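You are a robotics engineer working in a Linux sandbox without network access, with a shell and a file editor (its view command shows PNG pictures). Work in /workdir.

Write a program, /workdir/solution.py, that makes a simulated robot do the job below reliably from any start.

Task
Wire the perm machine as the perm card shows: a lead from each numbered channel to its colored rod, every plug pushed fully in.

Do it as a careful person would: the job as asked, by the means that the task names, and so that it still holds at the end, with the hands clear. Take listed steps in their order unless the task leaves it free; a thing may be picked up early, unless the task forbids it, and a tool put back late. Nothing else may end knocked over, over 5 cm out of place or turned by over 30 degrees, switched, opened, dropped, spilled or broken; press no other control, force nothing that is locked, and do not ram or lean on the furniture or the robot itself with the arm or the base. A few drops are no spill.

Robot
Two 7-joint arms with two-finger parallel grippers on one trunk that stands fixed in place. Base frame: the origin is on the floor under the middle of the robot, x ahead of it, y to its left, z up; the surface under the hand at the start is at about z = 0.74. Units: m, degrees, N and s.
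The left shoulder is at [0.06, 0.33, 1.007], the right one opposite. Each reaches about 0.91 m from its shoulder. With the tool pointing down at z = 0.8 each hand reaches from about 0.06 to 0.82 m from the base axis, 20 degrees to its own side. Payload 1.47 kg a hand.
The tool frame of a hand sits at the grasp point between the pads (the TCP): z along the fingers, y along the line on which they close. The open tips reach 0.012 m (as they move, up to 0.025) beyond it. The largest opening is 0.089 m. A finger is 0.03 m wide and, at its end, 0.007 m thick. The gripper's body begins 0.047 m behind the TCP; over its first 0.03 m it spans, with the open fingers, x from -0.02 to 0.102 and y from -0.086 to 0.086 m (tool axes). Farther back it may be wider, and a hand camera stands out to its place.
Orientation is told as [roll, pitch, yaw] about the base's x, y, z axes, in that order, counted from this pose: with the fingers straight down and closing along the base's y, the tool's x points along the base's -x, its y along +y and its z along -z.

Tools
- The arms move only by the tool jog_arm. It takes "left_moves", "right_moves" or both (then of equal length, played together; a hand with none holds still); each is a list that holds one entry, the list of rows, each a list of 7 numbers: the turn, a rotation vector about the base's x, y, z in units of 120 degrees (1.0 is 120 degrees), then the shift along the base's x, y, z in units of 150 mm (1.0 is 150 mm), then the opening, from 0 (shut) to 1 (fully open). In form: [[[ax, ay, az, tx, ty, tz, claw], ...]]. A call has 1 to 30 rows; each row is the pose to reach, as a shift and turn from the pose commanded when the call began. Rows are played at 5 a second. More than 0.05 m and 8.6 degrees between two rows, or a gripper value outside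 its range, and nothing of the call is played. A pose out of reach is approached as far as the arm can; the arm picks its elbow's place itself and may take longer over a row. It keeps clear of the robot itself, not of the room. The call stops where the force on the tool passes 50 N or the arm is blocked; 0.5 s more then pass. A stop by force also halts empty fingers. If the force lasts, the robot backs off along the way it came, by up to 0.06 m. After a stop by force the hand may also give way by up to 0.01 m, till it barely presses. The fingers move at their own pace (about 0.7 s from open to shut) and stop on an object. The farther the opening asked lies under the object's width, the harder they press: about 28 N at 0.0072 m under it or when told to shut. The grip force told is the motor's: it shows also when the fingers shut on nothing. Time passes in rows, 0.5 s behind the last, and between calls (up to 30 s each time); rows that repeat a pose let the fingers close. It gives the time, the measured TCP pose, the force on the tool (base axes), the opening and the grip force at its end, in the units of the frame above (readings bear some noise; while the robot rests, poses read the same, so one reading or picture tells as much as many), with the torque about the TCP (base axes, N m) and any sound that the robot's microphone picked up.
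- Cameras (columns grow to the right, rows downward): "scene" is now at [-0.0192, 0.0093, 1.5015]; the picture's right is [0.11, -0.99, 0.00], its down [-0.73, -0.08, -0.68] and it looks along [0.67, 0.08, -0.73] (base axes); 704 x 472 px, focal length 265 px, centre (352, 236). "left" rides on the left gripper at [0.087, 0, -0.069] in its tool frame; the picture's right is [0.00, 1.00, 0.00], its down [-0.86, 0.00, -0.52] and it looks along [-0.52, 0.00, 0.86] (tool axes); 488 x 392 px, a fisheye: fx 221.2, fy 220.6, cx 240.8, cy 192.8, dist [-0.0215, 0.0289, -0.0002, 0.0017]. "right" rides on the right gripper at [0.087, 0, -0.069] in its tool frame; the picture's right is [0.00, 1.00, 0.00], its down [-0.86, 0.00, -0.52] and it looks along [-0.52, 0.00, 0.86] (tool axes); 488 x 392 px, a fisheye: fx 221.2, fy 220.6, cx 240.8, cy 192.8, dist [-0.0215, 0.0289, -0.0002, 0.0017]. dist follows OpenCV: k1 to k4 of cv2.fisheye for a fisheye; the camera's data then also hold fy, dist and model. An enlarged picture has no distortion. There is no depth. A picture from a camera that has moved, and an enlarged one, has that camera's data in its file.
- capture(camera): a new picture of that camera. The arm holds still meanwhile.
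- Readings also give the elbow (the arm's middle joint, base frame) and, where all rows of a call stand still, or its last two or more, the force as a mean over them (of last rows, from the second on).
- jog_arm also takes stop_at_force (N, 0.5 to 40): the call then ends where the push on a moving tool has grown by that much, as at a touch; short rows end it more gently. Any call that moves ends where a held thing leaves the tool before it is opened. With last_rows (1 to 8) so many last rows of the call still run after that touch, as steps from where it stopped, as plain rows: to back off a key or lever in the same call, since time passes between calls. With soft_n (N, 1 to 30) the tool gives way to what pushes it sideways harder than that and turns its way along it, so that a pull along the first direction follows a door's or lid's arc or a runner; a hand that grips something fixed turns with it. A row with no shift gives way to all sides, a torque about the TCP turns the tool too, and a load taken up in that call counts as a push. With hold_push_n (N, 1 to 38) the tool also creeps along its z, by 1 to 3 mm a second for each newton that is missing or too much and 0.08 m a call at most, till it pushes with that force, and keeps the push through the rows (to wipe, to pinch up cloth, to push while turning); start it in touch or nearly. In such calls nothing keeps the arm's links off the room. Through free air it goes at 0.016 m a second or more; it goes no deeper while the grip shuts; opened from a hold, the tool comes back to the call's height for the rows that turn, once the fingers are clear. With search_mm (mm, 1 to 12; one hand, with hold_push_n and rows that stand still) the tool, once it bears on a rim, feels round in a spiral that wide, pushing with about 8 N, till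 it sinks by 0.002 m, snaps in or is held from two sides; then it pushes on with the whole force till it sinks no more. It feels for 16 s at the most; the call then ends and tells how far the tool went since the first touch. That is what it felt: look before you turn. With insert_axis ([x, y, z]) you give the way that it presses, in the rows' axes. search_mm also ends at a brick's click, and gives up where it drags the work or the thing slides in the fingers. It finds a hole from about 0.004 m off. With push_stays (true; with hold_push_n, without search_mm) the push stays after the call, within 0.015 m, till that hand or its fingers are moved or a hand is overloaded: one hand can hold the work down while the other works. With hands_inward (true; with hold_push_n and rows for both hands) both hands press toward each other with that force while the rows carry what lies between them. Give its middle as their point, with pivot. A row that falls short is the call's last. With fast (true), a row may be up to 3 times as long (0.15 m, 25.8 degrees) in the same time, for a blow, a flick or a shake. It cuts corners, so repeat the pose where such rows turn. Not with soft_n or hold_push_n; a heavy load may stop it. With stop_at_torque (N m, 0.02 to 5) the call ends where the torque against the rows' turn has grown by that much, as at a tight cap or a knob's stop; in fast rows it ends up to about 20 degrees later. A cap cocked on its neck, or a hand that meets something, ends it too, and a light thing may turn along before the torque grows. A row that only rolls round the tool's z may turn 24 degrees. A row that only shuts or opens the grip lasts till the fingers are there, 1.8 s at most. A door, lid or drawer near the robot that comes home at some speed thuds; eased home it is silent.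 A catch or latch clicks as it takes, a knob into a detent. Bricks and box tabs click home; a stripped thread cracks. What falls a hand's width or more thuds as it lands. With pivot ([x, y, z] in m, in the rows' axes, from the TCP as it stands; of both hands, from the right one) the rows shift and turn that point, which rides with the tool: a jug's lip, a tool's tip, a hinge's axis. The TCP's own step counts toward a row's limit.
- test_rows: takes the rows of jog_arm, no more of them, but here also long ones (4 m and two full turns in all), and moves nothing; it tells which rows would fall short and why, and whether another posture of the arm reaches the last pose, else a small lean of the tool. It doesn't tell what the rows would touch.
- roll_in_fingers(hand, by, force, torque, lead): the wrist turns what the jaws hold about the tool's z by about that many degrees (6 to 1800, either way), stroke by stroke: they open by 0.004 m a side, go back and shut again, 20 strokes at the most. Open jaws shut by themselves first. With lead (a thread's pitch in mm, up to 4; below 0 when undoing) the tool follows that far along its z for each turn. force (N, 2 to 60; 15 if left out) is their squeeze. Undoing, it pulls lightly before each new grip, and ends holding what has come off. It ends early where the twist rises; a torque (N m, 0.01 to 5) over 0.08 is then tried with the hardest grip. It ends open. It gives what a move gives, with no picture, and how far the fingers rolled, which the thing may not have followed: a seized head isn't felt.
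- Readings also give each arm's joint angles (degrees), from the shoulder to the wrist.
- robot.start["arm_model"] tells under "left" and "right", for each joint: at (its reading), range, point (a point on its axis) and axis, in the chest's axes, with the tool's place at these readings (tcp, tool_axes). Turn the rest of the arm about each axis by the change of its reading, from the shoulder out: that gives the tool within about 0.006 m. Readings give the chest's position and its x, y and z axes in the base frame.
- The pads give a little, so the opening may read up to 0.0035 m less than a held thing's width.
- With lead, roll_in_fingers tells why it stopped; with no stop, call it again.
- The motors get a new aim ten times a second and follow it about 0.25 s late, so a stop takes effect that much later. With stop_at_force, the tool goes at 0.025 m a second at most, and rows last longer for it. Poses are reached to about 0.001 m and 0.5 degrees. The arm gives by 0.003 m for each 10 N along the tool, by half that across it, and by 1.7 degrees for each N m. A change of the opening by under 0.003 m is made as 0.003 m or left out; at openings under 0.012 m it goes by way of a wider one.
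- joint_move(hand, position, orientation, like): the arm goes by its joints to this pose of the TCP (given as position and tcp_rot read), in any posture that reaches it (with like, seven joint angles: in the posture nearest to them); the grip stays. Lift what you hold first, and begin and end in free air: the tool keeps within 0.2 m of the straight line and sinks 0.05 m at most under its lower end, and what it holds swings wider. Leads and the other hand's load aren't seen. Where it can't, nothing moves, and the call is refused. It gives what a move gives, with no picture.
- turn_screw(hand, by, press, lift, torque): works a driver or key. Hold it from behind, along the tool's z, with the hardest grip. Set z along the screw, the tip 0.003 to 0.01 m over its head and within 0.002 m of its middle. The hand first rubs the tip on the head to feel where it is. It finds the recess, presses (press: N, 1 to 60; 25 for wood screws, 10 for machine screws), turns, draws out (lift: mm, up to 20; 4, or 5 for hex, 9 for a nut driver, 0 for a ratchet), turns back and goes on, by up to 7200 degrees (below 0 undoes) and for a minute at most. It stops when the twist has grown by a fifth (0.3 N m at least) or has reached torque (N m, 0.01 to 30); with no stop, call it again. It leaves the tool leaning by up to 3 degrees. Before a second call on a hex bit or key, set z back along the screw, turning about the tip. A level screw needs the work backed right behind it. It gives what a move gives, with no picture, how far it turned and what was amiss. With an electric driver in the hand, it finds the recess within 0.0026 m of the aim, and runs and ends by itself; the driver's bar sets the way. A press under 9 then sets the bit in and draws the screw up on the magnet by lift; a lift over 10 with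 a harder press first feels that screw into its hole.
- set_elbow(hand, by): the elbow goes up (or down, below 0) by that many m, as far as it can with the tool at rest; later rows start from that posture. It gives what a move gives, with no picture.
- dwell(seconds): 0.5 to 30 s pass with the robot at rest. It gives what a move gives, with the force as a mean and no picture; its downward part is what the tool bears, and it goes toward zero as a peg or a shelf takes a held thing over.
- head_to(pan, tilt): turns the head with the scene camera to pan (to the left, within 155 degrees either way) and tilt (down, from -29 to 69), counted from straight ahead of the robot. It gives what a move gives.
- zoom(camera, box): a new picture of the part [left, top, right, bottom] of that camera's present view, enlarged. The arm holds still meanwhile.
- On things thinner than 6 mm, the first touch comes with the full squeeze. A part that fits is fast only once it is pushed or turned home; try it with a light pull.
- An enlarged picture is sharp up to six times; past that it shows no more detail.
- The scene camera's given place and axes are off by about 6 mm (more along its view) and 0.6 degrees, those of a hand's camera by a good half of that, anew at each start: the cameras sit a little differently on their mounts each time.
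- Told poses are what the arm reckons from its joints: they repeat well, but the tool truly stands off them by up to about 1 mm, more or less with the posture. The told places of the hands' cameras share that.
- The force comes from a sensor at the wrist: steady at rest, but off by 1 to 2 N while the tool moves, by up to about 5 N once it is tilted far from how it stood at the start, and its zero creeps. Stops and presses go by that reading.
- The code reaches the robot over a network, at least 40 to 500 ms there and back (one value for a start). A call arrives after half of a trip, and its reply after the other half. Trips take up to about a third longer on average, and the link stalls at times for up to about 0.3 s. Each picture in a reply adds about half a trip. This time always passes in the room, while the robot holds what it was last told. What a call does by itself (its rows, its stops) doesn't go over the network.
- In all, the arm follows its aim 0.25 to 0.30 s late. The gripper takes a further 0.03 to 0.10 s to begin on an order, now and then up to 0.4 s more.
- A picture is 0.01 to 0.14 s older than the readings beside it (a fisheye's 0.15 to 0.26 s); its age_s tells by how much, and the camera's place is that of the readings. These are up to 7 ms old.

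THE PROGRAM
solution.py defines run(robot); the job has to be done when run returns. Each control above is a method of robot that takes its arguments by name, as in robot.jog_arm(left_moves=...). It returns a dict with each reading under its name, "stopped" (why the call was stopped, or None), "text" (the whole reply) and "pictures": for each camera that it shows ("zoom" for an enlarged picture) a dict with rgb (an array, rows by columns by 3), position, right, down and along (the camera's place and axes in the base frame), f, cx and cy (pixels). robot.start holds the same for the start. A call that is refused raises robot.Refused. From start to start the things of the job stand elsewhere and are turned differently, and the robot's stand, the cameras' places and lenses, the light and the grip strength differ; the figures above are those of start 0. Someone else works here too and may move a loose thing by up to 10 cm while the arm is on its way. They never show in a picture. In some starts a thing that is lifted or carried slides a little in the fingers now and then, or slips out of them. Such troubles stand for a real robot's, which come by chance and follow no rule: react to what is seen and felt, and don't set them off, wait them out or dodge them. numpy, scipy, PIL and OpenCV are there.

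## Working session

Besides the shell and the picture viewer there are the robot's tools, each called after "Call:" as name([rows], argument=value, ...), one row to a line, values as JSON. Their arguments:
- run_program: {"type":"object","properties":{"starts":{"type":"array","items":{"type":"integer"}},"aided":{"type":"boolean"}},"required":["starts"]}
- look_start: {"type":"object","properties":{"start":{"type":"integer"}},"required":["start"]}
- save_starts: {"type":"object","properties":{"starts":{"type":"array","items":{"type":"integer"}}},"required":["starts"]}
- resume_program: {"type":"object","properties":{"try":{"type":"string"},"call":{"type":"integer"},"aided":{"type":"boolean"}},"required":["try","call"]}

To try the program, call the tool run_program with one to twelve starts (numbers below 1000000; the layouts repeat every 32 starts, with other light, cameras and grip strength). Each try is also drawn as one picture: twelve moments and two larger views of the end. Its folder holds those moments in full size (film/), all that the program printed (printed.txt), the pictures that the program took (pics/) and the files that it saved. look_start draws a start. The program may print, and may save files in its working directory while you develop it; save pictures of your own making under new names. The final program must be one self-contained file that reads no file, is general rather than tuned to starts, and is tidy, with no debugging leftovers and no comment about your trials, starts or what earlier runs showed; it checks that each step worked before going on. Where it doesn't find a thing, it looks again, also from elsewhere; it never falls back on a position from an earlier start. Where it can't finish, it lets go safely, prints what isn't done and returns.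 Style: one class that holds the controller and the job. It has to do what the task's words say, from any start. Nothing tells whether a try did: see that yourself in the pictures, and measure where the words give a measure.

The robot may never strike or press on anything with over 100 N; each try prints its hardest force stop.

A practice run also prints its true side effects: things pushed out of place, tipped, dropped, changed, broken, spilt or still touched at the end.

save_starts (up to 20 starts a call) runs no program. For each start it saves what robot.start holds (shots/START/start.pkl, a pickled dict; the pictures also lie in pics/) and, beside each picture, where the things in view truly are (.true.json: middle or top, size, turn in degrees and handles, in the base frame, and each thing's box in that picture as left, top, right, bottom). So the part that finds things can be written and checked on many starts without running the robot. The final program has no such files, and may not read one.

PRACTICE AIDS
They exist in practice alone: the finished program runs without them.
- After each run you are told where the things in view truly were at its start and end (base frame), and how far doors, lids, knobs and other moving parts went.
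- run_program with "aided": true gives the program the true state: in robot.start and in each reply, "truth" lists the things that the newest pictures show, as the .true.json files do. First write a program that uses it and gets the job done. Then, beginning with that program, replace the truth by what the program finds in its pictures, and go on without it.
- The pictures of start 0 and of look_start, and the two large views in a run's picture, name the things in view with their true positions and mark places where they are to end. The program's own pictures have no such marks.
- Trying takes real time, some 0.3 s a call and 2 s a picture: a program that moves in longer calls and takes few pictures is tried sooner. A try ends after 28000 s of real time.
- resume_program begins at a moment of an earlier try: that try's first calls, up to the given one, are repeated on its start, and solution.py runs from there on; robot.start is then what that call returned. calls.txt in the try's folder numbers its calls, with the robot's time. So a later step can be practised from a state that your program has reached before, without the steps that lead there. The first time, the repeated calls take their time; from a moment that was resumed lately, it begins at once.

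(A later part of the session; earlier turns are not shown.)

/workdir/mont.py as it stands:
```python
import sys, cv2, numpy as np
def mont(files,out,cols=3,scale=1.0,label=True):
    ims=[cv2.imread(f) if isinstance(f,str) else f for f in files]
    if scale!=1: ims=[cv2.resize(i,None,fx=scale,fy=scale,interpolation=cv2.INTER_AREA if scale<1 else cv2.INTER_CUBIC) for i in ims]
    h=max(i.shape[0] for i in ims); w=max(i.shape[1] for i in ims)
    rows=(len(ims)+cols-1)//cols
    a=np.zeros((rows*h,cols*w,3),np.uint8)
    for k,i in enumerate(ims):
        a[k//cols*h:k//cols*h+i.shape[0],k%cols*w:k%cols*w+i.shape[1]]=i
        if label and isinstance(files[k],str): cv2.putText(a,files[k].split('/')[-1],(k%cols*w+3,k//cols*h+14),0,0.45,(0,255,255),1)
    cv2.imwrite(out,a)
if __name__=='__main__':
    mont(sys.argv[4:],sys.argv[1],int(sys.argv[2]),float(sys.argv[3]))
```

```bash
cd /workdir && P=runs/043_start17/pics; python mont.py pics/a.png 6 0.5 $(for n in 149 177 205 232 259 286 312 338 364 390 416 442 468 494 520 546 572 597; do echo $P/${n}_zoom.png; done); python mont.py pics/b.png 6 0.5 $(for n in 142 170 198 225 252 279 306 332 358 384 410 436; do echo $P/${n}_zoom.png; done); cat $P/149_zoom.json
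```

```text
{"position": [0.4545, 0.4509, 0.8695], "right": [-0.9916, -0.1298, -0.0007], "down": [-0.1116, 0.8498, 0.5152], "along": [-0.0663, 0.5109, -0.857], "f": 1147.1, "cx": 248.5, "cy": 148.6, "age_s": 0.173}
```

View /workdir/pics/a.png

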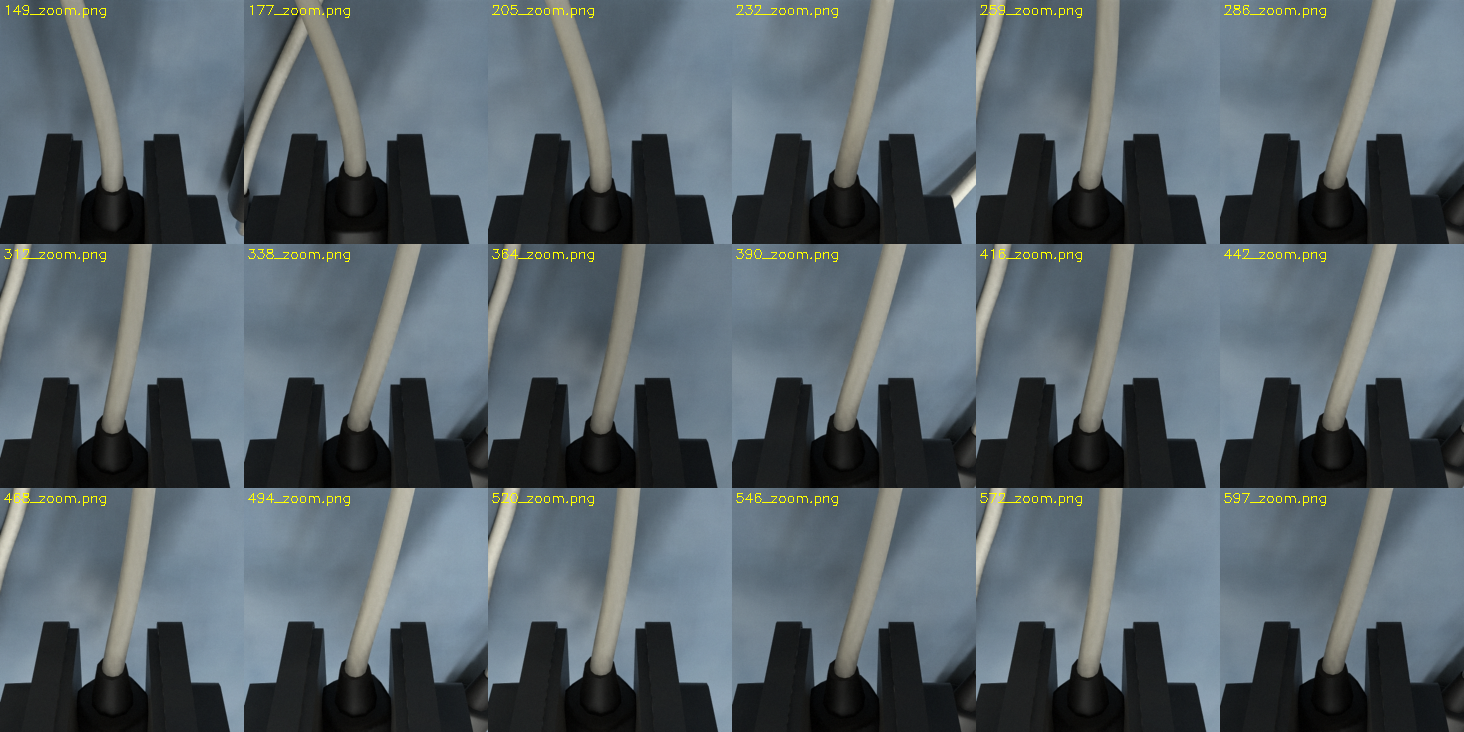

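```bash
cd /workdir && ./build.sh && cat src/60_wire.py && cat short.sh
```

```text
    # ------------------------------------------------------------------ plugging in

    def tug(self, hands, anchor=None):
        """Pull two held plugs apart, or one away from a seated plug's tail; tells whether a cord joins them."""
        if anchor is None:
            back, left = self.on_bench(np.mean([self.aim[hand][0] for hand in hands], 0))
            origin = self.bench(np.clip(back, 0.085, 0.26), np.clip(left, -0.1, 0.1)) + UP * 0.05
            origin[0] = max(origin[0], NEAREST)
            headings, slack = {hand: self.across(hand) for hand in hands}, 0.02
        else:
            origin = anchor + UP * 0.015
            headings, slack = {hand: self.across(hand) + 20 * OUTWARD[hand] for hand in hands}, 0.06

        def poses(length):
            radius = length / len(hands) + TAIL
            return {hand: self.holding(hand, origin + self.way(heading) * radius, self.tool(heading))
                    for hand, heading in headings.items()}

        self.travel(poses(self.cord_length - 2 * slack))
        zero = {hand: self.force(hand) for hand in hands}
        for length in np.arange(-slack, 0.04, 0.005) + self.cord_length:
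            self.move(poses(length), step=0.005, rows=2)
            pulls = [(zero[hand] - self.force(hand)) @ self.way(headings[hand]) for hand in hands]
            if max(pulls) > 2.0:
                break
        self.move(poses(length - 0.015), rows=2)
        return min(pulls) > 1.2

    def jack_tool(self, hand, k):
        """Tool axes for work at a jack: upright, or rolled toward the shoulder where the arm is too short for that."""
        row = self.rows[hand]
        for roll in range(0, 31, 3):
            axes = self.tool(row.heading, -roll * OUTWARD[hand])
            if self.stretch(hand, row.jacks[k] + axes @ [PIN, 0, PLUG_RADIUS - FINGER_TIP], axes) < STRETCH[1]:
                break
        return axes

    def push(self, hand, line, limit, end):
        """Push along a jack's axis, step by step, with the tool held on a line.

        The arm gives under the load, also sideways; each step scales up what it gave in the last.
        Yields the depth and the load after each step, and stops at the load limit or the end depth.
        """
        place, axes = line
        ahead, zero = -axes[:, 0], self.force(hand)
        depth, load, aside = (self.pose(hand)[0] - place) @ ahead, 0.0, np.zeros(3)
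        for _ in range(25):
            lead = self.aim[hand][0] - self.pose(hand)[0]
            spin = self.turn_between(self.pose(hand)[1], self.aim[hand][1])
            step = 0.002 if load < 1.5 else min(0.0035, max(limit + 1 - load, 2) * 0.0005)
            if load > 6 and lead @ ahead > 0.002:
                growth = 1 + step / (lead @ ahead)
                lead, spin = (lead + 0.0003 * aside) * growth, spin * growth
            else:
                reach = max(lead @ ahead, 0) + step
                lead, spin = (ahead + UP * 0.4 * (load > 1.5)) * reach, axes[:, 1] * -150 * reach * (load > 1.5)
            finished = self.move({hand: (place + ahead * depth + lead, self.turn(spin) @ axes)})
            felt = self.force(hand) - zero
            depth, load = (self.pose(hand)[0] - place) @ ahead, -felt @ ahead
            aside = felt + ahead * load
            yield depth, load
            if load > limit or depth > end or not finished:
                return

    def ease(self, hand, axes):
        """Take the load off a hand without moving it."""
        self.move({hand: (self.pose(hand)[0], axes)}, rows=2)

    def push_in_grip(self, hand, line):
        """Push the held plug from a line that starts with its pin at the jack.

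        Tells how far it got: 'missed', 'started' or 'home'.
        """
        touch, last, self.snapped = None, -np.inf, False
        end = PIN + min(0.002, SHOULDER - self.held[hand].middle[0] - HAND_BACK)
        for depth, load in self.push(hand, line, 32.0, end):
            if touch is None and load > 1.5:
                touch = depth
            if not self.held[hand] or (touch is None and depth > 0.007):
                return "missed"
            if self.snapped and load > (17 if depth - last < 0.0005 else 28):
                return "home"
            if not self.snapped and load > 11 and depth - touch < 0.0007:
                return "missed"
            last = depth
        return "started"

    def push_from_behind(self, hand, k):
        """Shut the fingers behind the body of a plug that stands in its jack, and push it home."""
        row = self.rows[hand]
        axes, ahead = self.jack_tool(hand, k), self.way(row.heading)
        place = (row.jacks[k] + self.jack_error[hand]
                 + axes @ [2 * SHOULDER + FINGER_HALF, 0, PLUG_RADIUS - FINGER_TIP - 0.001])
        self.opening[hand] = LOOSE_OPENING
        self.go({hand: (place - ahead * 0.009, axes)}, step=0.01)
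        self.grip(hand, 0.0)
        if self.width(hand) > 0.0045:
            last = -np.inf
            for depth, load in self.push(hand, (place, axes), 43.0, 0.003):
                if load > 20 and depth - last < 0.0005 and (self.snapped or depth > -0.0015):
                    break
                last = depth
            self.ease(hand, axes)
        self.grip(hand, LOOSE_OPENING)

    def standing_out(self, hand, k):
        """Look at a jack from above: by how much its plug stands out, or None if there is none."""
        row = self.rows[hand]
        ahead, middle = self.way(row.heading), row.jacks[k] + self.jack_error[hand] - self.way(row.heading) * SHOULDER
        axes = self.jack_tool(hand, k)
        for back in (0.03, 0.045):
            self.go({hand: (middle + axes @ [back, 0, -0.075], axes)}, step=0.02)
            out = self.cord_start(self.zoom(hand, [190, 130, 290, 250]), middle, ahead, 0.1)
            if out is not None:
                return out
        return None

    def confirm(self, hand, k):
        """Check that a plug is home, and push it again if it stands out."""
        for pushes_left in (2, 1, 0):
            out = self.standing_out(hand, k)
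            self.proud.discard((hand, k))
            if out is None:
                self.seated[hand].discard(k)
                raise self.Setback("a plug did not stay in its jack")
            self.seated[hand].add(k)
            if out < (0.002 if pushes_left == 2 else 0.003):
                return
            self.proud.add((hand, k))
            if pushes_left:
                self.snapped = out < 0.0045 and pushes_left == 2
                self.push_from_behind(hand, k)

    def before(self, hand, k, gap, up=0.0):
        """The pose that holds the plug's pin a gap before a jack."""
        row = self.rows[hand]
        middle = row.jacks[k] + self.jack_error[hand] - self.way(row.heading) * (gap + PIN + SHOULDER) + UP * up
        return self.holding(hand, middle, self.jack_tool(hand, k))

    def check_grip(self, hand):
        if not self.sits_well(hand):
            raise self.Setback("a plug slid or slipped in the fingers")

    def plug_in(self, hand, k):
        """Push the held plug into a jack, feeling round for it if the pin meets the rim."""
        self.go({hand: self.before(hand, k, 0.015)})
        self.check_grip(hand)
        for left, up in ((0, 0), (0, -1), (0, 1), (1, 0), (-1, 0), (0, -2), (1, -1), (-1, -1), (1, 1), (-1, 1)):
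            place, axes = self.before(hand, k, 0.0)
            ahead, place = -axes[:, 0], place + axes @ [0, left, -up] * 0.003
            self.go({hand: (place - ahead * 0.004, axes)})
            result = self.push_in_grip(hand, (place, axes))
            self.ease(hand, axes)
            if result != "missed":
                break
            self.move({hand: (place - ahead * 0.005, axes)}, step=0.004)
        else:
            raise self.Setback("a pin did not find its jack")
        aside = (self.pose(hand)[0] - self.before(hand, k, 0.0)[0]) @ axes[:, 1]
        self.jack_error[hand] += 0.5 * np.clip(aside, -0.002, 0.002) * axes[:, 1]
        self.held[hand] = None
        self.seated[hand].add(k)
        self.grip(hand, LOOSE_OPENING)
        if result != "home":
            self.push_from_behind(hand, k)
        self.confirm(hand, k)
#!/bin/bash
# short.sh run [width] : the notable lines of a log
grep -v -E 'heard: snap| wire |touch_down|close_on.*w 0.01[345]|look_at.*img|plug_in .*None|measure_row.*True|PRINT Setback|take .* -> True|tug .*True|push_in_grip.*home|force [0-9]+ \[.tug' $1/log.txt \
| grep -v -E "plan_grasp.*cost=[0-9](\.[0-9]+)? firm=True|gauge .* -> -?(0.00[012][0-9]*|[0-9.]+e-[0-9]+) w 0.013[2-7]|standing_out .* -> (-.*|0.000.*|0.001[0-6]?|[0-9.]+e-[0-9]+)$|push (left|right) .*S.* w 0.013[2-7]" \
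| sed -E 's/ w (0.[0-9]+) \[-?[0-9.]+(, -?[0-9.]+){6}\]/ w \1/; s/\[\([0-9.,-]+\) R\]//; s/,0.7470\)/)/g; s/ score=[0-9.]+//g; s/np.float64\(([-0-9.]+)\)/\1/g; s/^(== .*\]) \{.left.*/\1/; s/place=//g; s/heading=//g; s/^[0-9]+-([0-9]+) t[0-9.]+/\1/' | cut -c1-${2:-150}
```

Call:
run_program(starts=[17,21], aided=false)

```text
start 17: the program ran to its end; ended at 1397 s after 890 calls; force stops 0; side effects: none; picture: runs/044_start17/film.png
truly, at the start (base frame, m): perm lead middle [0.257, 0.223, 0.742]; perm lead plug middle [0.249, 0.534, 0.747], turned 23.0 degrees; perm lead plug middle [0.265, -0.087, 0.747], turned 21.0 degrees; perm lead middle [0.306, 0.14, 0.742]; perm lead plug middle [0.287, 0.45, 0.747], turned 164.0 degrees; perm lead plug middle [0.326, -0.17, 0.747], turned 22.0 degrees; perm lead middle [0.465, 0.028, 0.742]; perm lead plug middle [0.509, 0.334, 0.747], turned 153.0 degrees; perm lead plug middle [0.416, -0.278, 0.747], turned 8.0 degrees; perm lead middle [0.396, 0.242, 0.742]; perm lead plug middle [0.398, 0.552, 0.747], turned 160.0 degrees; perm lead plug middle [0.394, -0.069, 0.747], turned 94.0 degrees; perm lead middle [0.543, 0.213, 0.742]; perm lead plug middle [0.572, 0.523, 0.747], turned 88.0 degrees; perm lead plug middle [0.513, -0.096, 0.747], turned 155.0 degrees; perm lead middle [0.477, 0.185, 0.744]
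truly, at the end (base frame, m): perm lead middle [0.429, 0.204, 0.76]; perm lead plug middle [0.546, 0.425, 0.78], turned -89.0 degrees; perm lead plug middle [0.546, -0.015, 0.78], turned 92.0 degrees; perm lead middle [0.43, 0.046, 0.76]; perm lead plug middle [0.546, 0.265, 0.78], turned 64.0 degrees; perm lead plug middle [0.546, -0.175, 0.78], turned 126.0 degrees; perm lead middle [0.418, 0.052, 0.754]; perm lead plug middle [0.546, 0.185, 0.78], turned 54.0 degrees; perm lead plug middle [0.546, -0.135, 0.78], turned 109.0 degrees; perm lead middle [0.406, 0.209, 0.754]; perm lead plug middle [0.546, 0.385, 0.78], turned 54.0 degrees; perm lead plug middle [0.546, 0.065, 0.78], turned 120.0 degrees; perm lead middle [0.406, 0.083, 0.754]; perm lead plug middle [0.546, 0.225, 0.78], turned 90.0 degrees; perm lead plug middle [0.546, -0.055, 0.78], turned 90.0 degrees; perm lead middle [0.42, 0.14, 0.753]

start 21: the program ran to its end; ended at 1210 s after 680 calls; force stops 0; side effects: none; picture: runs/044_start21/film.png
truly, at the start (base frame, m): perm lead middle [0.48, -0.147, 0.744]; perm lead plug middle [0.437, 0.157, 0.747], turned -66.0 degrees; perm lead plug middle [0.53, -0.452, 0.747], turned 168.0 degrees; perm lead middle [0.436, 0.114, 0.742]; perm lead plug middle [0.452, 0.424, 0.747], turned 158.0 degrees; perm lead plug middle [0.422, -0.196, 0.747], turned 21.0 degrees; perm lead middle [0.446, -0.026, 0.744]; perm lead plug middle [0.419, 0.279, 0.747], turned 161.0 degrees; perm lead plug middle [0.486, -0.332, 0.747], turned 32.0 degrees; perm lead middle [0.497, 0.011, 0.742]; perm lead plug middle [0.456, 0.319, 0.747], turned 169.0 degrees; perm lead plug middle [0.539, -0.297, 0.747], turned 108.0 degrees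; perm lead middle [0.655, -0.105, 0.742]; perm lead plug middle [0.68, 0.203, 0.747], turned 20.0 degrees; perm lead plug middle [0.636, -0.413, 0.747], turned 160.0 degrees; perm lead middle [0.617, 0.093, 0.744]
truly, at the end (base frame, m): perm lead middle [0.572, 0.044, 0.757]; perm lead plug middle [0.696, 0.235, 0.78], turned -54.0 degrees; perm lead plug middle [0.696, -0.085, 0.78], turned 129.0 degrees; perm lead middle [0.577, 0.057, 0.76]; perm lead plug middle [0.696, 0.275, 0.78], turned -85.0 degrees; perm lead plug middle [0.696, -0.165, 0.78], turned -93.0 degrees; perm lead middle [0.58, -0.094, 0.762]; perm lead plug middle [0.696, 0.115, 0.78], turned -42.0 degrees; perm lead plug middle [0.696, -0.325, 0.78], turned -109.0 degrees; perm lead middle [0.553, -0.123, 0.754]; perm lead plug middle [0.696, 0.035, 0.78], turned -4.0 degrees; perm lead plug middle [0.696, -0.285, 0.78], turned -97.0 degrees; perm lead middle [0.567, -0.013, 0.754]; perm lead plug middle [0.696, 0.155, 0.78], turned 10.0 degrees; perm lead plug middle [0.696, -0.125, 0.78], turned 87.0 degrees; perm lead middle [0.571, -0.013, 0.754]
```

```bash
cd /workdir && ./short.sh runs/044_start17 170 | head -70; echo; grep -h -E "gauge" runs/044_start17/log.txt | sed -E 's/^[0-9]+-//' | cut -c1-70 | head -50
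```

```text
== 51 t58.8 survey 14 0.576 [81, 7, 8, 9, 7, 6, 7]
58 close_on  -> 0.0026 w 0.0259 [ 0.1 -0.1  0.1]
61 slide_out [{(0.5088,0.3329) 78.32}] -> None
== 70 t96.2 survey 14 0.576 [82, 7, 8, 9, 7, 6, 7]
73 plan_grasp  -> {cost=21.3 firm=False opening=0.018}
76 close_on  -> -0.0003808 w 0.0076 [ 0.5 -0.6  0.3]
77 take [left {(0.5088,0.3335) 82.83}] -> False w 0.0076
82 lay_down [left] -> (0.4498,0.3751)
82 relocate [{(0.5088,0.3335) 82.83}] -> None
== 91 t141.2 survey 14 0.576 [81, 11, 11, 10, 7, 6, 6]
94 plan_grasp  -> {cost=22.1 firm=False opening=0.021}
99 take [left {(0.5718,0.5218) 81.25}] -> False w 0.0144
104 lay_down [left] -> (0.4398,0.5551)
== 115 t191.3 survey 14 0.576 [15, 10, 22, 12, 7, 6, 6]
124 gauge [left] -> -0.0062 w 0.0137
124 take [left {(0.4392,0.5544) 94.09}] -> False w 0.0137
129 lay_down [left] -> (0.3698,0.5051)
== 140 t240.9 survey 14 0.576 [19, 13, 15, 11, 7, 9, 6]
149 gauge [left] -> -0.0062 w 0.0137
149 take [left {(0.3700,0.5029) 106.1}] -> False w 0.0137
154 lay_down [left] -> (0.3398,0.4651)
== 165 t287.6 survey 14 0.576 [23, 11, 13, 14, 7, 8, 6]
174 gauge [left] -> -0.007 w 0.0148
174 take [left {(0.3417,0.4658) 111.3}] -> False w 0.0148
179 lay_down [left] -> (0.3198,0.4251)
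== 190 t334.4 survey 14 0.576 [19, 12, 13, 11, 7, 7, 6]
199 gauge [left] -> -0.0054 w 0.0148
199 take [left {(0.3182,0.4234) 122.3}] -> False w 0.0148
204 lay_down [left] -> (0.3598,0.4451)
== 215 t381.2 survey 14 0.576 [14, 12, 14, 11, 6, 6, 6]
224 gauge [left] -> -0.0048 w 0.0148
224 take [left {(0.3550,0.4474) 117.2}] -> False w 0.0148
229 lay_down [left] -> (0.3198,0.4351)
== 240 t428.8 survey 14 0.576 [15, 12, 13, 12, 7, 7, 7]
249 gauge [right] -> 0.0008 w 0.0144
258 gauge [left] -> -0.0012 w 0.0131
270 gauge [right] -> 0.001 w 0.0144
273 gauge [left] -> -0.0012 w 0.0131
   push left -1.4/0 0.7/-0 1.9/2 3.3/4 4.7/8 5.8/12 7.3/14 9.9/14S 10.2/20 off [ 0.1 -0.5] w 0.0131
291 gauge [right] -> 0.001 w 0.0144
   push right -2.2/0 0.1/0 1.5/1 2.5/3 3.5/7 4.2/10 5.1/13 5.9/17 6.8/22 10.9/20S 11.1/26 off [-0.3  0.6] w 0.014
== 319 t553.1 survey 12 0.576 [11, 12, 12, 7, 7, 6]
== 398 t674.5 survey 10 0.576 [16, 13, 7, 15, 6]
412 lay_down [right] -> (0.3648,-0.1249)
412 relocate [{(0.3938,-0.0693) -90.06}] -> None
== 421 t718.4 survey 10 0.576 [14, 8, 14, 16, 7]
427 close_on  SETBACK the fingers did not close on a plug
427 take [left {(0.4298,0.3839) 60.59}] SETBACK the fingers did not close on a plug
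427 relocate [{(0.4298,0.3839) 60.59}] SETBACK the fingers did not close on a plug
== 438 t747.6 survey 10 0.576 [17, 15, 15, 8, 7]
454 lay_down [right] -> (0.3598,-0.3049)
454 drag [{(0.4704,-0.2057) -86.12}] -> None
== 463 t798.4 survey 10 0.576 [16, 11, 8, 109, 7]
481 gauge [left] -> 0.0004 w 0.0131
   push left -1.6/0 0.6/0 1.9/3 3.3/5 5.0/11 7.0/11 9.6/13S 9.7/20 off [0.1 0.1] w 0.0131
   push right -2.3/-0 -0.3/-0 1.7/1 2.3/3 3.6/6 5.0/10 5.8/12 6.2/17 6.6/20 10.8/19S 10.8/26 off [-0.7 -0.1] w 0.0131
== 541 t913.1 survey 8 0.576 [14, 7, 11, 7]
== 619 t1025.3 survey 6 0.576 [37, 8, 7]
628 gauge [right] -> 0.0014 w 0.0131
   push left -2.3/-0 -0.1/-0 1.9/1 3.2/3 4.8/6 6.3/10 9.1/9S 10.4/13 10.3/19 off [-0.4 -0.3] w 0.0131
670 gauge [right] -> 0.0014 w 0.0131
   push right -1.8/0 -0.0/0 1.7/1 2.6/3 3.9/6 4.5/8 5.3/11 6.2/16 6.7/19 10.6/17S 10.8/24 off [ 0.6 -0.2] w 0.0131
== 698 t1140.5 survey 4 0.576 [8, 7]
749 gauge [right] -> 0.0016 w 0.0131
   push right -1.4/-0 1.1/0 2.7/1 4.4/4 5.4/6 6.7/9 9.1/9 10.5/12S 10.5/18 off [-0.7 -0.5] w 0.0131
== 775 t1249.7 survey 2 0.576 [9]
793 gauge [left] -> 0.0016 w 0.0131
   force 794 ['travel', 'tug'] {'left': [1.8, 0.7, -1.0], 'right': [-0.2, -0.3, -0.3]}
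809 gauge [left] -> 0.0016 w 0.0131
   push left -2.2/-0 -0.1/0 1.4/1 2.5/3 3.5/7 5.0/12 6.1/16 9.0/15S 10.2/22 10.2/28 off [ 0.1 -0.6] w 0.0131

124 t215.0 gauge [left] -> -0.0062 w 0.0137
149 t262.4 gauge [left] -> -0.0062 w 0.0137
174 t309.6 gauge [left] -> -0.007 w 0.0148
199 t356.7 gauge [left] -> -0.0054 w 0.0148
224 t404.7 gauge [left] -> -0.0048 w 0.0148
249 t454.0 gauge [right] -> 0.0008 w 0.0144
258 t468.9 gauge [left] -> -0.0012 w 0.0131
270 t498.4 gauge [right] -> 0.001 w 0.0144
273 t502.3 gauge [left] -> -0.0012 w 0.0131
291 t521.3 gauge [right] -> 0.001 w 0.0144
328 t575.5 gauge [right] -> 0.0018 w 0.0137
337 t591.0 gauge [left] -> 0.0012 w 0.0137
349 t616.7 gauge [right] -> 0.0016 w 0.0137
352 t620.5 gauge [left] -> 0.0014 w 0.0137
370 t639.3 gauge [right] -> 0.0016 w 0.0137
407 t697.9 gauge [right] -> 0.0028 w 0.0137
447 t768.4 gauge [right] -> 0.0012 w 0.0137
472 t820.5 gauge [right] -> 0.0014 w 0.0137
481 t836.0 gauge [left] -> 0.0004 w 0.0131
493 t859.8 gauge [right] -> 0.0014 w 0.0137
496 t863.5 gauge [left] -> 0.0002 w 0.0137
513 t881.9 gauge [right] -> 0.0014 w 0.0137
550 t933.7 gauge [left] -> 0.0006 w 0.0137
559 t949.1 gauge [right] -> 0.0016 w 0.0137
571 t972.3 gauge [right] -> 0.0014 w 0.0137
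574 t976.1 gauge [left] -> 0.0008 w 0.0137
592 t994.9 gauge [right] -> 0.0016 w 0.0137
628 t1046.1 gauge [right] -> 0.0014 w 0.0131
637 t1060.5 gauge [left] -> 0.0014 w 0.0137
649 t1084.3 gauge [right] -> 0.0014 w 0.0137
652 t1088.1 gauge [left] -> 0.0016 w 0.0137
670 t1107.1 gauge [right] -> 0.0014 w 0.0131
707 t1161.3 gauge [right] -> 0.0016 w 0.0137
716 t1175.9 gauge [left] -> 0.001 w 0.0137
728 t1197.7 gauge [right] -> 0.0016 w 0.0137
731 t1201.4 gauge [left] -> 0.0012 w 0.0137
749 t1220.6 gauge [right] -> 0.0016 w 0.0131
784 t1270.0 gauge [right] -> 0.0012 w 0.0137
793 t1284.7 gauge [left] -> 0.0016 w 0.0131
806 t1308.1 gauge [right] -> 0.0012 w 0.0137
809 t1312.0 gauge [left] -> 0.0016 w 0.0131
828 t1331.6 gauge [right] -> 0.0014 w 0.0137
```

```bash
cd /workdir && grep -h -E " gauge " runs/04[0-24]_*/log.txt | awk '{print $NF}' | sort | uniq -c; grep -c . runs/043_start21/calls.txt; grep -n -i -E "stop|force" runs/043_start21/calls.txt | head
```

```text
      8 0.0131
     63 0.0132
     37 0.0133
     30 0.0135
    286 0.0136
    196 0.0137
     10 0.0139
      8 0.014
      9 0.0141
      3 0.0143
      8 0.0144
      2 0.0145
      1 0.0147
      9 0.0148
      1 0.0151
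      1 0.0157
871
```

```bash
cd /workdir && sed -n '/^== 115/,/^== 319/p' runs/044_start17/log.txt | cut -c1-200 | head -60; cat t12.py; cat src/40_table.py
```

```text
== 115 t191.3 survey 14 0.576 [15, 10, 22, 12, 7, 6, 6] {'left': set(), 'right': set()}
115-118 t203.6 look_at [left {place=(0.4392,0.5544,0.7470) score=0.776 heading=94.09}] -> [img {place=(0.4398,0.5569,0.7470) score=0.8067 heading=97.39}]
118-118 t203.6 plan_grasp  -> {cost=0 firm=True opening=0.021}
119-120 t210.6 touch_down [left [(0.4411,0.5465,0.7655) R]] -> -0.0001
118-121 t211.9 close_on  -> -0.0001 w 0.0137 [ 0.6 -0.2  0.5]
122-124 t215.0 gauge [left] -> -0.0062 w 0.0137
115-124 t215.0 take [left {place=(0.4392,0.5544,0.7470) score=0.776 heading=94.09}] -> False w 0.0137
115-124 t215.0 wire [{plugs={{place=(0.4392,0.5544,0.7470) score=0.776 heading=94.09} {place=(0.5171,-0.0499,0.7470) score=0.8448 heading=-89.85}} doubt=15.18}] SETBACK a plug lay awkwardly and has to
PRINT Setback: a plug lay awkwardly and has to be laid down afresh
126-127 t227.3 touch_down [left [(0.3724,0.4952,0.7655) R]] -> -0.0001
124-129 t231.3 lay_down [left] -> (0.3698,0.5051,0.7470)
== 140 t240.9 survey 14 0.576 [19, 13, 15, 11, 7, 9, 6] {'left': set(), 'right': set()}
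140-143 t251.1 look_at [left {place=(0.3700,0.5029,0.7470) score=0.7545 heading=106.1}] -> [img {place=(0.3701,0.5054,0.7470) score=0.8124 heading=109.2}]
143-143 t251.1 plan_grasp  -> {cost=1 firm=True opening=0.018}
144-145 t257.8 touch_down [left [(0.3736,0.4955,0.7655) R]] -> 0
143-146 t259.2 close_on  -> 0 w 0.0137 [ 0.4 -0.2  0.3]
147-149 t262.4 gauge [left] -> -0.0062 w 0.0137
140-149 t262.4 take [left {place=(0.3700,0.5029,0.7470) score=0.7545 heading=106.1}] -> False w 0.0137
140-149 t262.4 wire [{plugs={{place=(0.3700,0.5029,0.7470) score=0.7545 heading=106.1} {place=(0.5158,-0.0679,0.7470) score=0.8331 heading=-94.58}} doubt=18.91}] SETBACK a plug lay awkwardly and has t
PRINT Setback: a plug lay awkwardly and has to be laid down afresh
151-152 t273.9 touch_down [left [(0.3432,0.4548,0.7655) R]] -> -0.0002
149-154 t278.0 lay_down [left] -> (0.3398,0.4651,0.7470)
== 165 t287.6 survey 14 0.576 [23, 11, 13, 14, 7, 8, 6] {'left': set(), 'right': set()}
165-168 t298.1 look_at [left {place=(0.3417,0.4658,0.7470) score=0.7192 heading=111.3}] -> [img {place=(0.3434,0.4686,0.7470) score=0.794 heading=115.6}]
168-168 t298.1 plan_grasp  -> {cost=0 firm=True opening=0.021}
169-170 t305.2 touch_down [left [(0.3479,0.4592,0.7655) R]] -> -0.0002
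168-171 t306.4 close_on  -> -0.0002 w 0.0148 [ 0.8 -0.5  0.6]
172-174 t309.6 gauge [left] -> -0.007 w 0.0148
165-174 t309.6 take [left {place=(0.3417,0.4658,0.7470) score=0.7192 heading=111.3}] -> False w 0.0148
165-174 t309.6 wire [{plugs={{place=(0.3417,0.4658,0.7470) score=0.7192 heading=111.3} {place=(0.5158,-0.0716,0.7470) score=0.8329 heading=-98.99}} doubt=22.83}] SETBACK a plug lay awkwardly and has t
PRINT Setback: a plug lay awkwardly and has to be laid down afresh
176-177 t321.1 touch_down [left [(0.3238,0.4149,0.7656) R]] -> -0.0003
174-179 t324.9 lay_down [left] -> (0.3198,0.4251,0.7470)
== 190 t334.4 survey 14 0.576 [19, 12, 13, 11, 7, 7, 6] {'left': set(), 'right': set()}
190-193 t345.7 look_at [left {place=(0.3182,0.4234,0.7470) score=0.7106 heading=122.3}] -> [img {place=(0.3195,0.4263,0.7470) score=0.8328 heading=125.1}]
193-193 t345.7 plan_grasp  -> {cost=0 firm=True opening=0.021}
194-195 t352.3 touch_down [left [(0.3255,0.4177,0.7655) R]] -> -0.0002
193-196 t353.5 close_on  -> -0.0002 w 0.0148 [ 0.9 -0.3  0.5]
197-199 t356.7 gauge [left] -> -0.0054 w 0.0148
190-199 t356.7 take [left {place=(0.3182,0.4234,0.7470) score=0.7106 heading=122.3}] -> False w 0.0148
190-199 t356.7 wire [{plugs={{place=(0.3182,0.4234,0.7470) score=0.7106 heading=122.3} {place=(0.5166,-0.0722,0.7470) score=0.8255 heading=-100.2}} doubt=18.75}] SETBACK a plug lay awkwardly and has t
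PRINT Setback: a plug lay awkwardly and has to be laid down afresh
201-202 t367.7 touch_down [left [(0.3630,0.4345,0.7655) R]] -> 0.0001
199-204 t371.6 lay_down [left] -> (0.3598,0.4451,0.7470)
== 215 t381.2 survey 14 0.576 [14, 12, 14, 11, 6, 6, 6] {'left': set(), 'right': set()}
215-218 t393.2 look_at [left {place=(0.3550,0.4474,0.7470) score=0.7111 heading=117.2}] -> [img {place=(0.3565,0.4512,0.7470) score=0.8288 heading=116.5}]
218-218 t393.2 plan_grasp  -> {cost=0 firm=True opening=0.021}
219-220 t400.2 touch_down [left [(0.3612,0.4418,0.7655) R]] -> -0.0001
218-221 t401.5 close_on  -> -0.0001 w 0.0148 [ 0.8 -0.6  1. ]
222-224 t404.7 gauge [left] -> -0.0048 w 0.0148
215-224 t404.7 take [left {place=(0.3550,0.4474,0.7470) score=0.7111 heading=117.2}] -> False w 0.0148
215-224 t404.7 wire [{plugs={{place=(0.3550,0.4474,0.7470) score=0.7111 heading=117.2} {place=(0.5195,-0.0734,0.7470) score=0.8102 heading=-102.6}} doubt=13.69}] SETBACK a plug lay awkwardly and has t
PRINT Setback: a plug lay awkwardly and has to be laid down afresh
226-227 t415.2 touch_down [left [(0.3234,0.4261,0.7655) R]] -> -0.0004
224-229 t419.0 lay_down [left] -> (0.3198,0.4351,0.7470)
== 240 t428.8 survey 14 0.576 [15, 12, 13, 12, 7, 7, 7] {'left': set(), 'right': set()}
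240-243 t441.5 look_at [right {place=(0.5283,-0.0754,0.7470) score=0.8115 heading=-104.2}] -> [img {place=(0.5301,-0.0768,0.7470) score=0.7993 heading=-103.3}]
243-243 t441.5 plan_grasp  -> {cost=7.8 firm=True opening=0.018}
244-245 t448.7 touch_down [right [(0.5260,-0.0650,0.7691) R]] -> -0.001062
243-246 t450.8 close_on  -> -0.001062 w 0.0144 [ 0.5 -0.4  0.2]
# raw views: t12.py run n...
import sys
from t6 import *
J,D=load(sys.argv[1]); ims=[]
for v in D['views']:
    if str(v.n) in sys.argv[2:]:
        im=cv2.resize(v.rgb[:,:,::-1],(480,int(480*v.rgb.shape[0]/v.rgb.shape[1]))); cv2.putText(im,f'{v.n} {v.caller} {v.camera}',(5,20),0,0.6,(0,255,255),2); ims.append(im)
mont(ims,'pics/b.png',min(3,len(ims)),1)

    # ------------------------------------------------------------------ leads on the table

    def table_sheet(self, views, middle, size, grain):
        """The table from above, marked where it is bare, dark like a plug or light like a cord."""
        sheet = self.level_sheet(views, np.append(middle[:2], TABLE + PLUG_RADIUS), 0, size, grain)
        hidden = np.uint8(~sheet.seen)
        for origin, axes, low, high in self.blocks():
            corners = origin + np.array(list(product(*zip(np.subtract(low, 0.002), np.add(high, 0.002))))) @ axes.T
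            above = sheet.eye[2] - sheet.origin[2]
            scale = above / np.clip(sheet.eye[2] - corners[:, 2:], 0.6 * above, above)
            shadow = self.pixel(sheet, sheet.eye + (corners - sheet.eye) * scale)
            cv2.fillConvexPoly(hidden, cv2.convexHull(np.int32(shadow)), 1)
        sheet.seen, sheet.top = hidden == 0, np.ones_like(hidden)
        if self.table_edge is not None:
            sheet.top = cv2.fillConvexPoly(0 * sheet.top, np.int32(np.round(self.pixel(sheet, self.table_edge))), 1)
        sheet.top = sheet.top > 0
        rgb = cv2.GaussianBlur(sheet.rgb, (0, 0), 0.6) + 2
        colour = np.median(rgb[sheet.seen & sheet.top], 0) if (sheet.seen & sheet.top).any() else np.ones(3)
        ratio = np.log(rgb / colour)
        level = ratio.mean(2)
        bare = (np.abs(ratio - level[..., None]).max(2) < 0.1) & (np.abs(level) < 0.6) & sheet.seen & sheet.top
        sheet.bare = ndimage.binary_erosion(bare, iterations=int(0.002 / grain))

        def smooth(image):
            scale = grain / 0.004
            small = cv2.resize(np.float32(image), None, fx=scale, fy=scale, interpolation=cv2.INTER_AREA)
            return cv2.resize(cv2.GaussianBlur(small, (0, 0), 5), image.shape[::-1])

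        ratio -= (smooth(sheet.bare * level) / (smooth(sheet.bare) + 1e-3))[..., None]
        brightness = np.exp(ratio[..., colour.argmax()])
        dark = np.clip((0.68 - brightness) / 0.2, 0, 1)
        if grain < 0.0008 and colour.max() > 1.15 * colour.min():
            # Seen from near, a shadow keeps the table's tint and a plug does not.
            grey = cv2.GaussianBlur(ratio[..., colour.argmin()] - ratio[..., colour.argmax()], (0, 0), 1)
            grey = np.clip(2.5 * grey / np.log(colour.max() / colour.min()) - 0.75, 0, 1)
            dark = 0.35 * dark + 0.65 * grey * np.clip((0.9 - brightness) / 0.2, 0, 1)
        sheet.light = np.float32(np.clip(ratio[..., colour.argmin()], -0.3, None) * sheet.seen * sheet.top)
        # A plug may go on under a cord, and past the table's edge.
        bridged = cv2.morphologyEx(np.float32(dark), cv2.MORPH_CLOSE, np.ones((int(0.008 / grain),) * 2))
        beyond = np.clip((0.75 - rgb.max(2) / colour.max()) / 0.5, 0, 0.5)
        dark = np.where(sheet.light > 0.3, 0.7 * bridged, dark)
        sheet.dark = np.float32(np.where(sheet.top, dark, beyond) * sheet.seen)
        return sheet

    def outline(self, sheet, place, heading, grow=0.0):
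        """The silhouette of a plug as convex polygons, in pixels from its middle."""
        ray, angles = place - sheet.eye, np.arange(16)[:, None] * np.pi / 8
        circle = self.way(heading + 90) * np.cos(angles) + UP * np.sin(angles)
        for part in (((SHOULDER + grow, PLUG_RADIUS), (-SHOULDER - grow, PLUG_RADIUS)),
                     ((-SHOULDER, 0.004), (-TAIL - grow, 0.0028))):
            points = np.vstack([self.way(heading) * along + (radius + grow) * circle for along, radius in part])
            points -= points[:, 2:] * ray / ray[2]
            yield cv2.convexHull(np.float32(self.pixel(sheet, sheet.origin + points)))[:, 0]

    def pattern(self, sheet, place, heading):
        """A filter that gives 1 on a dark plug with nothing dark round it."""
        half, stamps = int(0.034 / sheet.grain), []
        for grow in (0.0, 0.003):
            fine = np.zeros((8 * half + 4,) * 2, np.uint8)
            for polygon in self.outline(sheet, place, heading, grow):
                cv2.fillConvexPoly(fine, np.int32(((polygon + half + 0.5) * 4 - 0.5) * 16), 255, cv2.LINE_8, 4)
            stamps.append(np.float32(cv2.resize(fine, (2 * half + 1,) * 2, interpolation=cv2.INTER_AREA)))
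        inside, rim = stamps[0], stamps[1] - stamps[0]
        return inside / inside.sum() - 0.6 * rim / rim.sum()

    def fit_plug(self, sheet, dark, place, headings, reach):
        """The plug that fits best near a place."""
        half, centre = int(0.034 / sheet.grain) + int(reach / sheet.grain), np.round(self.pixel(sheet, place))
        patch = cv2.getRectSubPix(dark, (2 * half + 1,) * 2, tuple(centre))
        scores = np.array([cv2.matchTemplate(patch, self.pattern(sheet, place, h), cv2.TM_CCORR) for h in headings])
        excess = np.clip(scores - scores.max() + 0.02, 0, None)
        labels, _ = ndimage.label(excess)
        peak = np.array(ndimage.center_of_mass(excess * (labels == labels.flat[scores.argmax()])))
        return Record(place=self.point(sheet, centre + peak[:0:-1] - (scores.shape[1] - 1) / 2), score=scores.max(),
                      heading=self.wrap(float(np.interp(peak[0], np.arange(len(headings)), headings))))

    def has_cord(self, sheet, plug, slack):
        behind = (plug.place - np.linspace(0.027, 0.036, 4)[:, None, None] * self.way(plug.heading)
                  + np.linspace(-slack, slack, 13)[:, None] * self.way(plug.heading + 90))
        return self.sample(sheet.light, self.pixel(sheet, behind)).max(1).mean() > 0.3

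    def find_plugs(self, sheet):
        """The loose plugs on a sheet: dark, of the right shape, and with a cord at the thin end."""
        middle, headings = self.point(sheet, np.array(sheet.dark.shape[::-1]) / 2), np.arange(0, 360, 10)
        dark, plugs = sheet.dark.copy(), []
        score = np.zeros_like(dark)
        for heading in headings:
            score = np.maximum(score, cv2.filter2D(dark, -1, self.pattern(sheet, middle, heading)))
        peaks = np.argwhere((score == ndimage.maximum_filter(score, int(0.009 / sheet.grain))) & (score > 0.42))
        for peak in peaks[np.argsort(-score[tuple(peaks.T)])][:40]:
            rough = self.fit_plug(sheet, dark, self.point(sheet, peak[::-1]), headings, 0.008)
            # A tail that is propped up is seen off the plug's line.
            for slack, flip in product((0.004, 0.009), (0, 180)) if rough.score > 0.45 else ():
                plug = self.fit_plug(sheet, dark, rough.place, rough.heading + flip + np.arange(-20, 21, 10), 0.008)
                plug = self.fit_plug(sheet, dark, plug.place, plug.heading + np.arange(-10, 11, 2), 0.003)
                if plug.score > 0.55 and self.has_cord(sheet, plug, slack):
                    plugs.append(plug)
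                    for polygon in self.outline(sheet, plug.place, plug.heading):
                        cv2.fillConvexPoly(dark, np.int32(np.round(polygon + self.pixel(sheet, plug.place))), 0.2)
                    break
        return plugs

    @staticmethod
    def cord_prices(sheet, count=24):
        """For each direction and pixel, how unlike a cord that runs that way the sheet is."""
        half = int(0.009 / sheet.grain)
        y, x = np.mgrid[-half:half + 1, -half:half + 1] * sheet.grain
        ridges = []
        for angle in np.arange(count) * np.pi / count:
            along, across = x * np.cos(angle) + y * np.sin(angle), y * np.cos(angle) - x * np.sin(angle)
            core, flank = (np.exp(-(along / 0.004) ** 2 / 2 - (across / width) ** 2 / 2) for width in (0.001, 0.003))
            ridges.append(cv2.filter2D(sheet.light, -1, np.float32(core / core.sum() - 0.7 * flank / flank.sum())))
        usual = np.percentile(np.max(ridges, 0)[sheet.light > 0.45], 75)
        return 3 * np.clip(1 - np.array(ridges) / np.float32(usual), 0, 1) ** 2

    def trace_cords(self, sheet, plugs, stride=0.004):
        """Follow smooth light lines from each plug: {(plug, plug reached): [(cost, length), ...]}."""
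        prices = self.cord_prices(sheet)
        count, lines, columns = prices.shape
        tails = self.pixel(sheet, np.array([plug.place - self.way(plug.heading) * TAIL for plug in plugs]))
        pins = self.pixel(sheet, sheet.origin + sheet.grain * np.array([self.way(plug.heading) for plug in plugs]))
        sides = pins[:, ::-1] * [-1, 1]
        bends, found = np.radians([-24, -14, -7, -3, 0, 3, 7, 14, 24]), {}
        for first in range(len(plugs)):
            ends = tails[first] + np.outer(np.arange(-3, 4) * 0.001 / sheet.grain, sides[first])
            angles, costs = np.full(7, np.arctan2(-pins[first, 1], -pins[first, 0])), np.zeros(7)
            for length in np.arange(stride, 0.75, stride):
                angles = (angles[:, None] + bends).ravel()
                ways = np.column_stack([np.cos(angles), np.sin(angles)])
                ends = np.repeat(ends, len(bends), 0) + ways * stride / sheet.grain
                j, i = np.clip(np.round(ends), 0, [columns - 1, lines - 1]).astype(int).T
                way = np.round(angles * count / np.pi).astype(int)
                costs = (costs[:, None] + (bends / np.radians(14)) ** 2).ravel() + prices[way % count, i, j]
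                order = np.argsort(costs)
                order = order[costs[order] < costs.min() + 20]
                states = ((i * columns + j) * 2 * count + way % (2 * count))[order]
                keep = order[np.sort(np.unique(states, return_index=True)[1])[:700]]
                ends, angles, costs = ends[keep], angles[keep], costs[keep]
                if length < 0.38:
                    continue
                gaps = (tails - ends[:, None]) * sheet.grain
                ahead, aside = (gaps * pins).sum(2), (gaps * sides).sum(2)
                arrived = (np.abs(ahead - 0.003) < 0.0025) & (np.abs(aside) < 0.004) & (ways[keep] @ pins.T > 0.75)
                total = np.where(arrived, costs[:, None] + (aside / 0.002) ** 2, np.inf)
                for second in np.flatnonzero(arrived.any(0)):
                    best = total[:, second].argmin()
                    found.setdefault((first, second), []).append((total[best, second], length + ahead[best, second]))
        return found

    def pair_plugs(self, sheet, plugs):
        """Group the plugs into leads, which are all equally long."""
        if len(plugs) < 2:
            return []
        traces = self.trace_cords(sheet, plugs)

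        def doubts(cord_length):
            table = np.full((len(plugs),) * 2, UNTRACED)
            for pair, ways in traces.items():
                costs, lengths = np.transpose(ways)
                table[pair] = min(UNTRACED, (costs + 15 * np.log1p(((lengths - cord_length) / 0.005) ** 2)).min())
            return 0.7 * np.minimum(table, table.T) + 0.3 * np.maximum(table, table.T)

        if self.cord_length is None:
            self.cord_length = min(np.arange(0.4, 0.75, 0.002), key=lambda length: doubts(length).min(1).sum())
        doubt = doubts(self.cord_length)
        places = np.array([plug.place for plug in plugs])
        apart = np.linalg.norm(places[:, None] - places, axis=2)
        doubt += 1000 * (apart > self.cord_length + 2 * TAIL + 0.02) + 20 * (apart < 0.3)
        for one, other in self.strangers:
            near = np.outer(*(np.linalg.norm(places - place, axis=1) < 0.03 for place in (one, other)))
            doubt += 500 * (near | near.T)

        @cache
        def best(rest):
            if len(rest) < 2:
                return 200 * len(rest), ()
            options = [(200 + best(rest[1:])[0], best(rest[1:])[1])]
            for k in range(1, len(rest)):
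                cost, pairs = best(rest[1:k] + rest[k + 1:])
                options.append((cost + doubt[rest[0], rest[k]], pairs + ((rest[0], rest[k]),)))
            return min(options)

        return [Record(plugs=dict(zip(HANDS, sorted((plugs[a], plugs[b]), key=lambda plug: -plug.place[1]))),
                       doubt=doubt[a, b]) for a, b in best(tuple(range(len(plugs))))[1]]

    def search(self, known):
        """Look over the table with the hands' cameras for plugs that are not among the known ones."""
        found = []
        for hand in HANDS:
            for back, left in ((0.1, 0.18), (0.1, 0.42), (0.26, 0.42), (0.26, 0.18)):
                spot = self.bench(back, left * OUTWARD[hand])
                self.travel({hand: (spot + UP * 0.22, self.tool(self.across(hand)))})
                sheet = self.table_sheet([self.zoom(hand, [138, 2, 342, 206])], spot, (0.4, 0.4), 0.001)
                found += [plug for plug in self.find_plugs(sheet) if self.on_bench(plug.place)[0] > -0.06]
            self.park()
        for plug in sorted(found, key=lambda plug: -plug.score):
            if all(np.linalg.norm(plug.place - other.place) > 0.02 for other in known):
                known = known + [plug]
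        return known

    def find_edge(self, sheet):
        """The outline of the table's top."""
        wide = cv2.findNonZero(cv2.erode(np.uint8(sheet.bare), np.ones((25, 25))))
        if wide is None:
            raise self.Setback("the table was not seen")
        top = cv2.fillConvexPoly(np.zeros(sheet.bare.shape, np.uint8), cv2.convexHull(wide), 1)
        return self.point(sheet, cv2.convexHull(cv2.findNonZero(cv2.dilate(top, np.ones((27, 27)))))[:, 0])

    def survey(self):
        """With the arms out of the way, find the loose plugs and the leads that they form."""
        self.park()
        views = self.scene_views(np.array([self.bench(back, left) for back in (-0.05, 0.39) for left in (-0.55, 0.55)]))
        extent = (self.bench(0.17), (1.3, 0.56), 0.001)
        if self.table_edge is None:
            self.table_edge = self.find_edge(self.table_sheet(views, *extent))
        sheet = self.table = self.table_sheet(views, *extent)
        sheet.plugs = self.find_plugs(sheet)[:2 * JACKS + 2]
        if len(sheet.plugs) < self.loose():
            sheet.plugs = self.search(sheet.plugs)[:self.loose()]
        for plug in sheet.plugs:
            plug.side, plug.far_end = HANDS[int(self.on_bench(plug.place)[1] < 0)], None
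        complete = len(sheet.plugs) >= self.loose()
        leads = [lead for lead in self.pair_plugs(sheet, sheet.plugs) if complete or lead.doubt < UNTRACED]
        for lead, hand in product(leads, HANDS):
            lead.plugs[hand].side, lead.plugs[hand].far_end = hand, lead.plugs[OTHER[hand]].place
        return leads
```

```bash
cd /workdir && python t12.py runs/044_start17 118 124 143 149 168 174 252 258 337 2>&1 | tail -3; cat t6.py | head -30
```

```text
import sys,pickle,time
from core import *
from mont import mont
np.set_printoptions(precision=4,suppress=True,linewidth=220)
class Rb: pass
def load(d):
    D=pickle.load(open(d+'/log.pkl','rb'))
    for v in D['views']:
        if v.rgb.ndim<3: v.rgb=cv2.imdecode(v.rgb,1)
    rb=Rb(); rb.start=D['views'][-1].reply; J=PermWiring(rb); J.rows=D['rows']; J.mount=D['mount']
    J.travel=lambda *a,**k:None; J.scene_views=lambda *a:D['survey']
    return J,D
def draw(J,L):
    S=J.table; im=S.rgb[:,:,::-1].astype(np.uint8).copy(); im[~S.seen]//=2
    for p in S.plugs:
        for q in J.outline(S,p.place,p.heading): cv2.polylines(im,[np.int32(np.round(q+J.pixel(S,p.place)))],True,(0,255,0))
    for k,l in enumerate(L):
        for p in l.plugs.values(): cv2.putText(im,str(k),tuple(J.pixel(S,p.place+J.way(p.heading)*0.045).astype(int)+[-4,4]),0,0.45,(0,255,255))
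    return im
if __name__=='__main__':
    ims=[]
    for d in sys.argv[1:]:
        J,D=load(d); t=time.time(); L=J.survey(); print(d,len(J.table.plugs),J.cord_length,[round(l.doubt) for l in L],round(time.time()-t,1),min(p.score for p in J.table.plugs))
        ims.append(draw(J,L)[20:500,150:1150])
    mont(ims,'pics/a.png',2,0.9)
```

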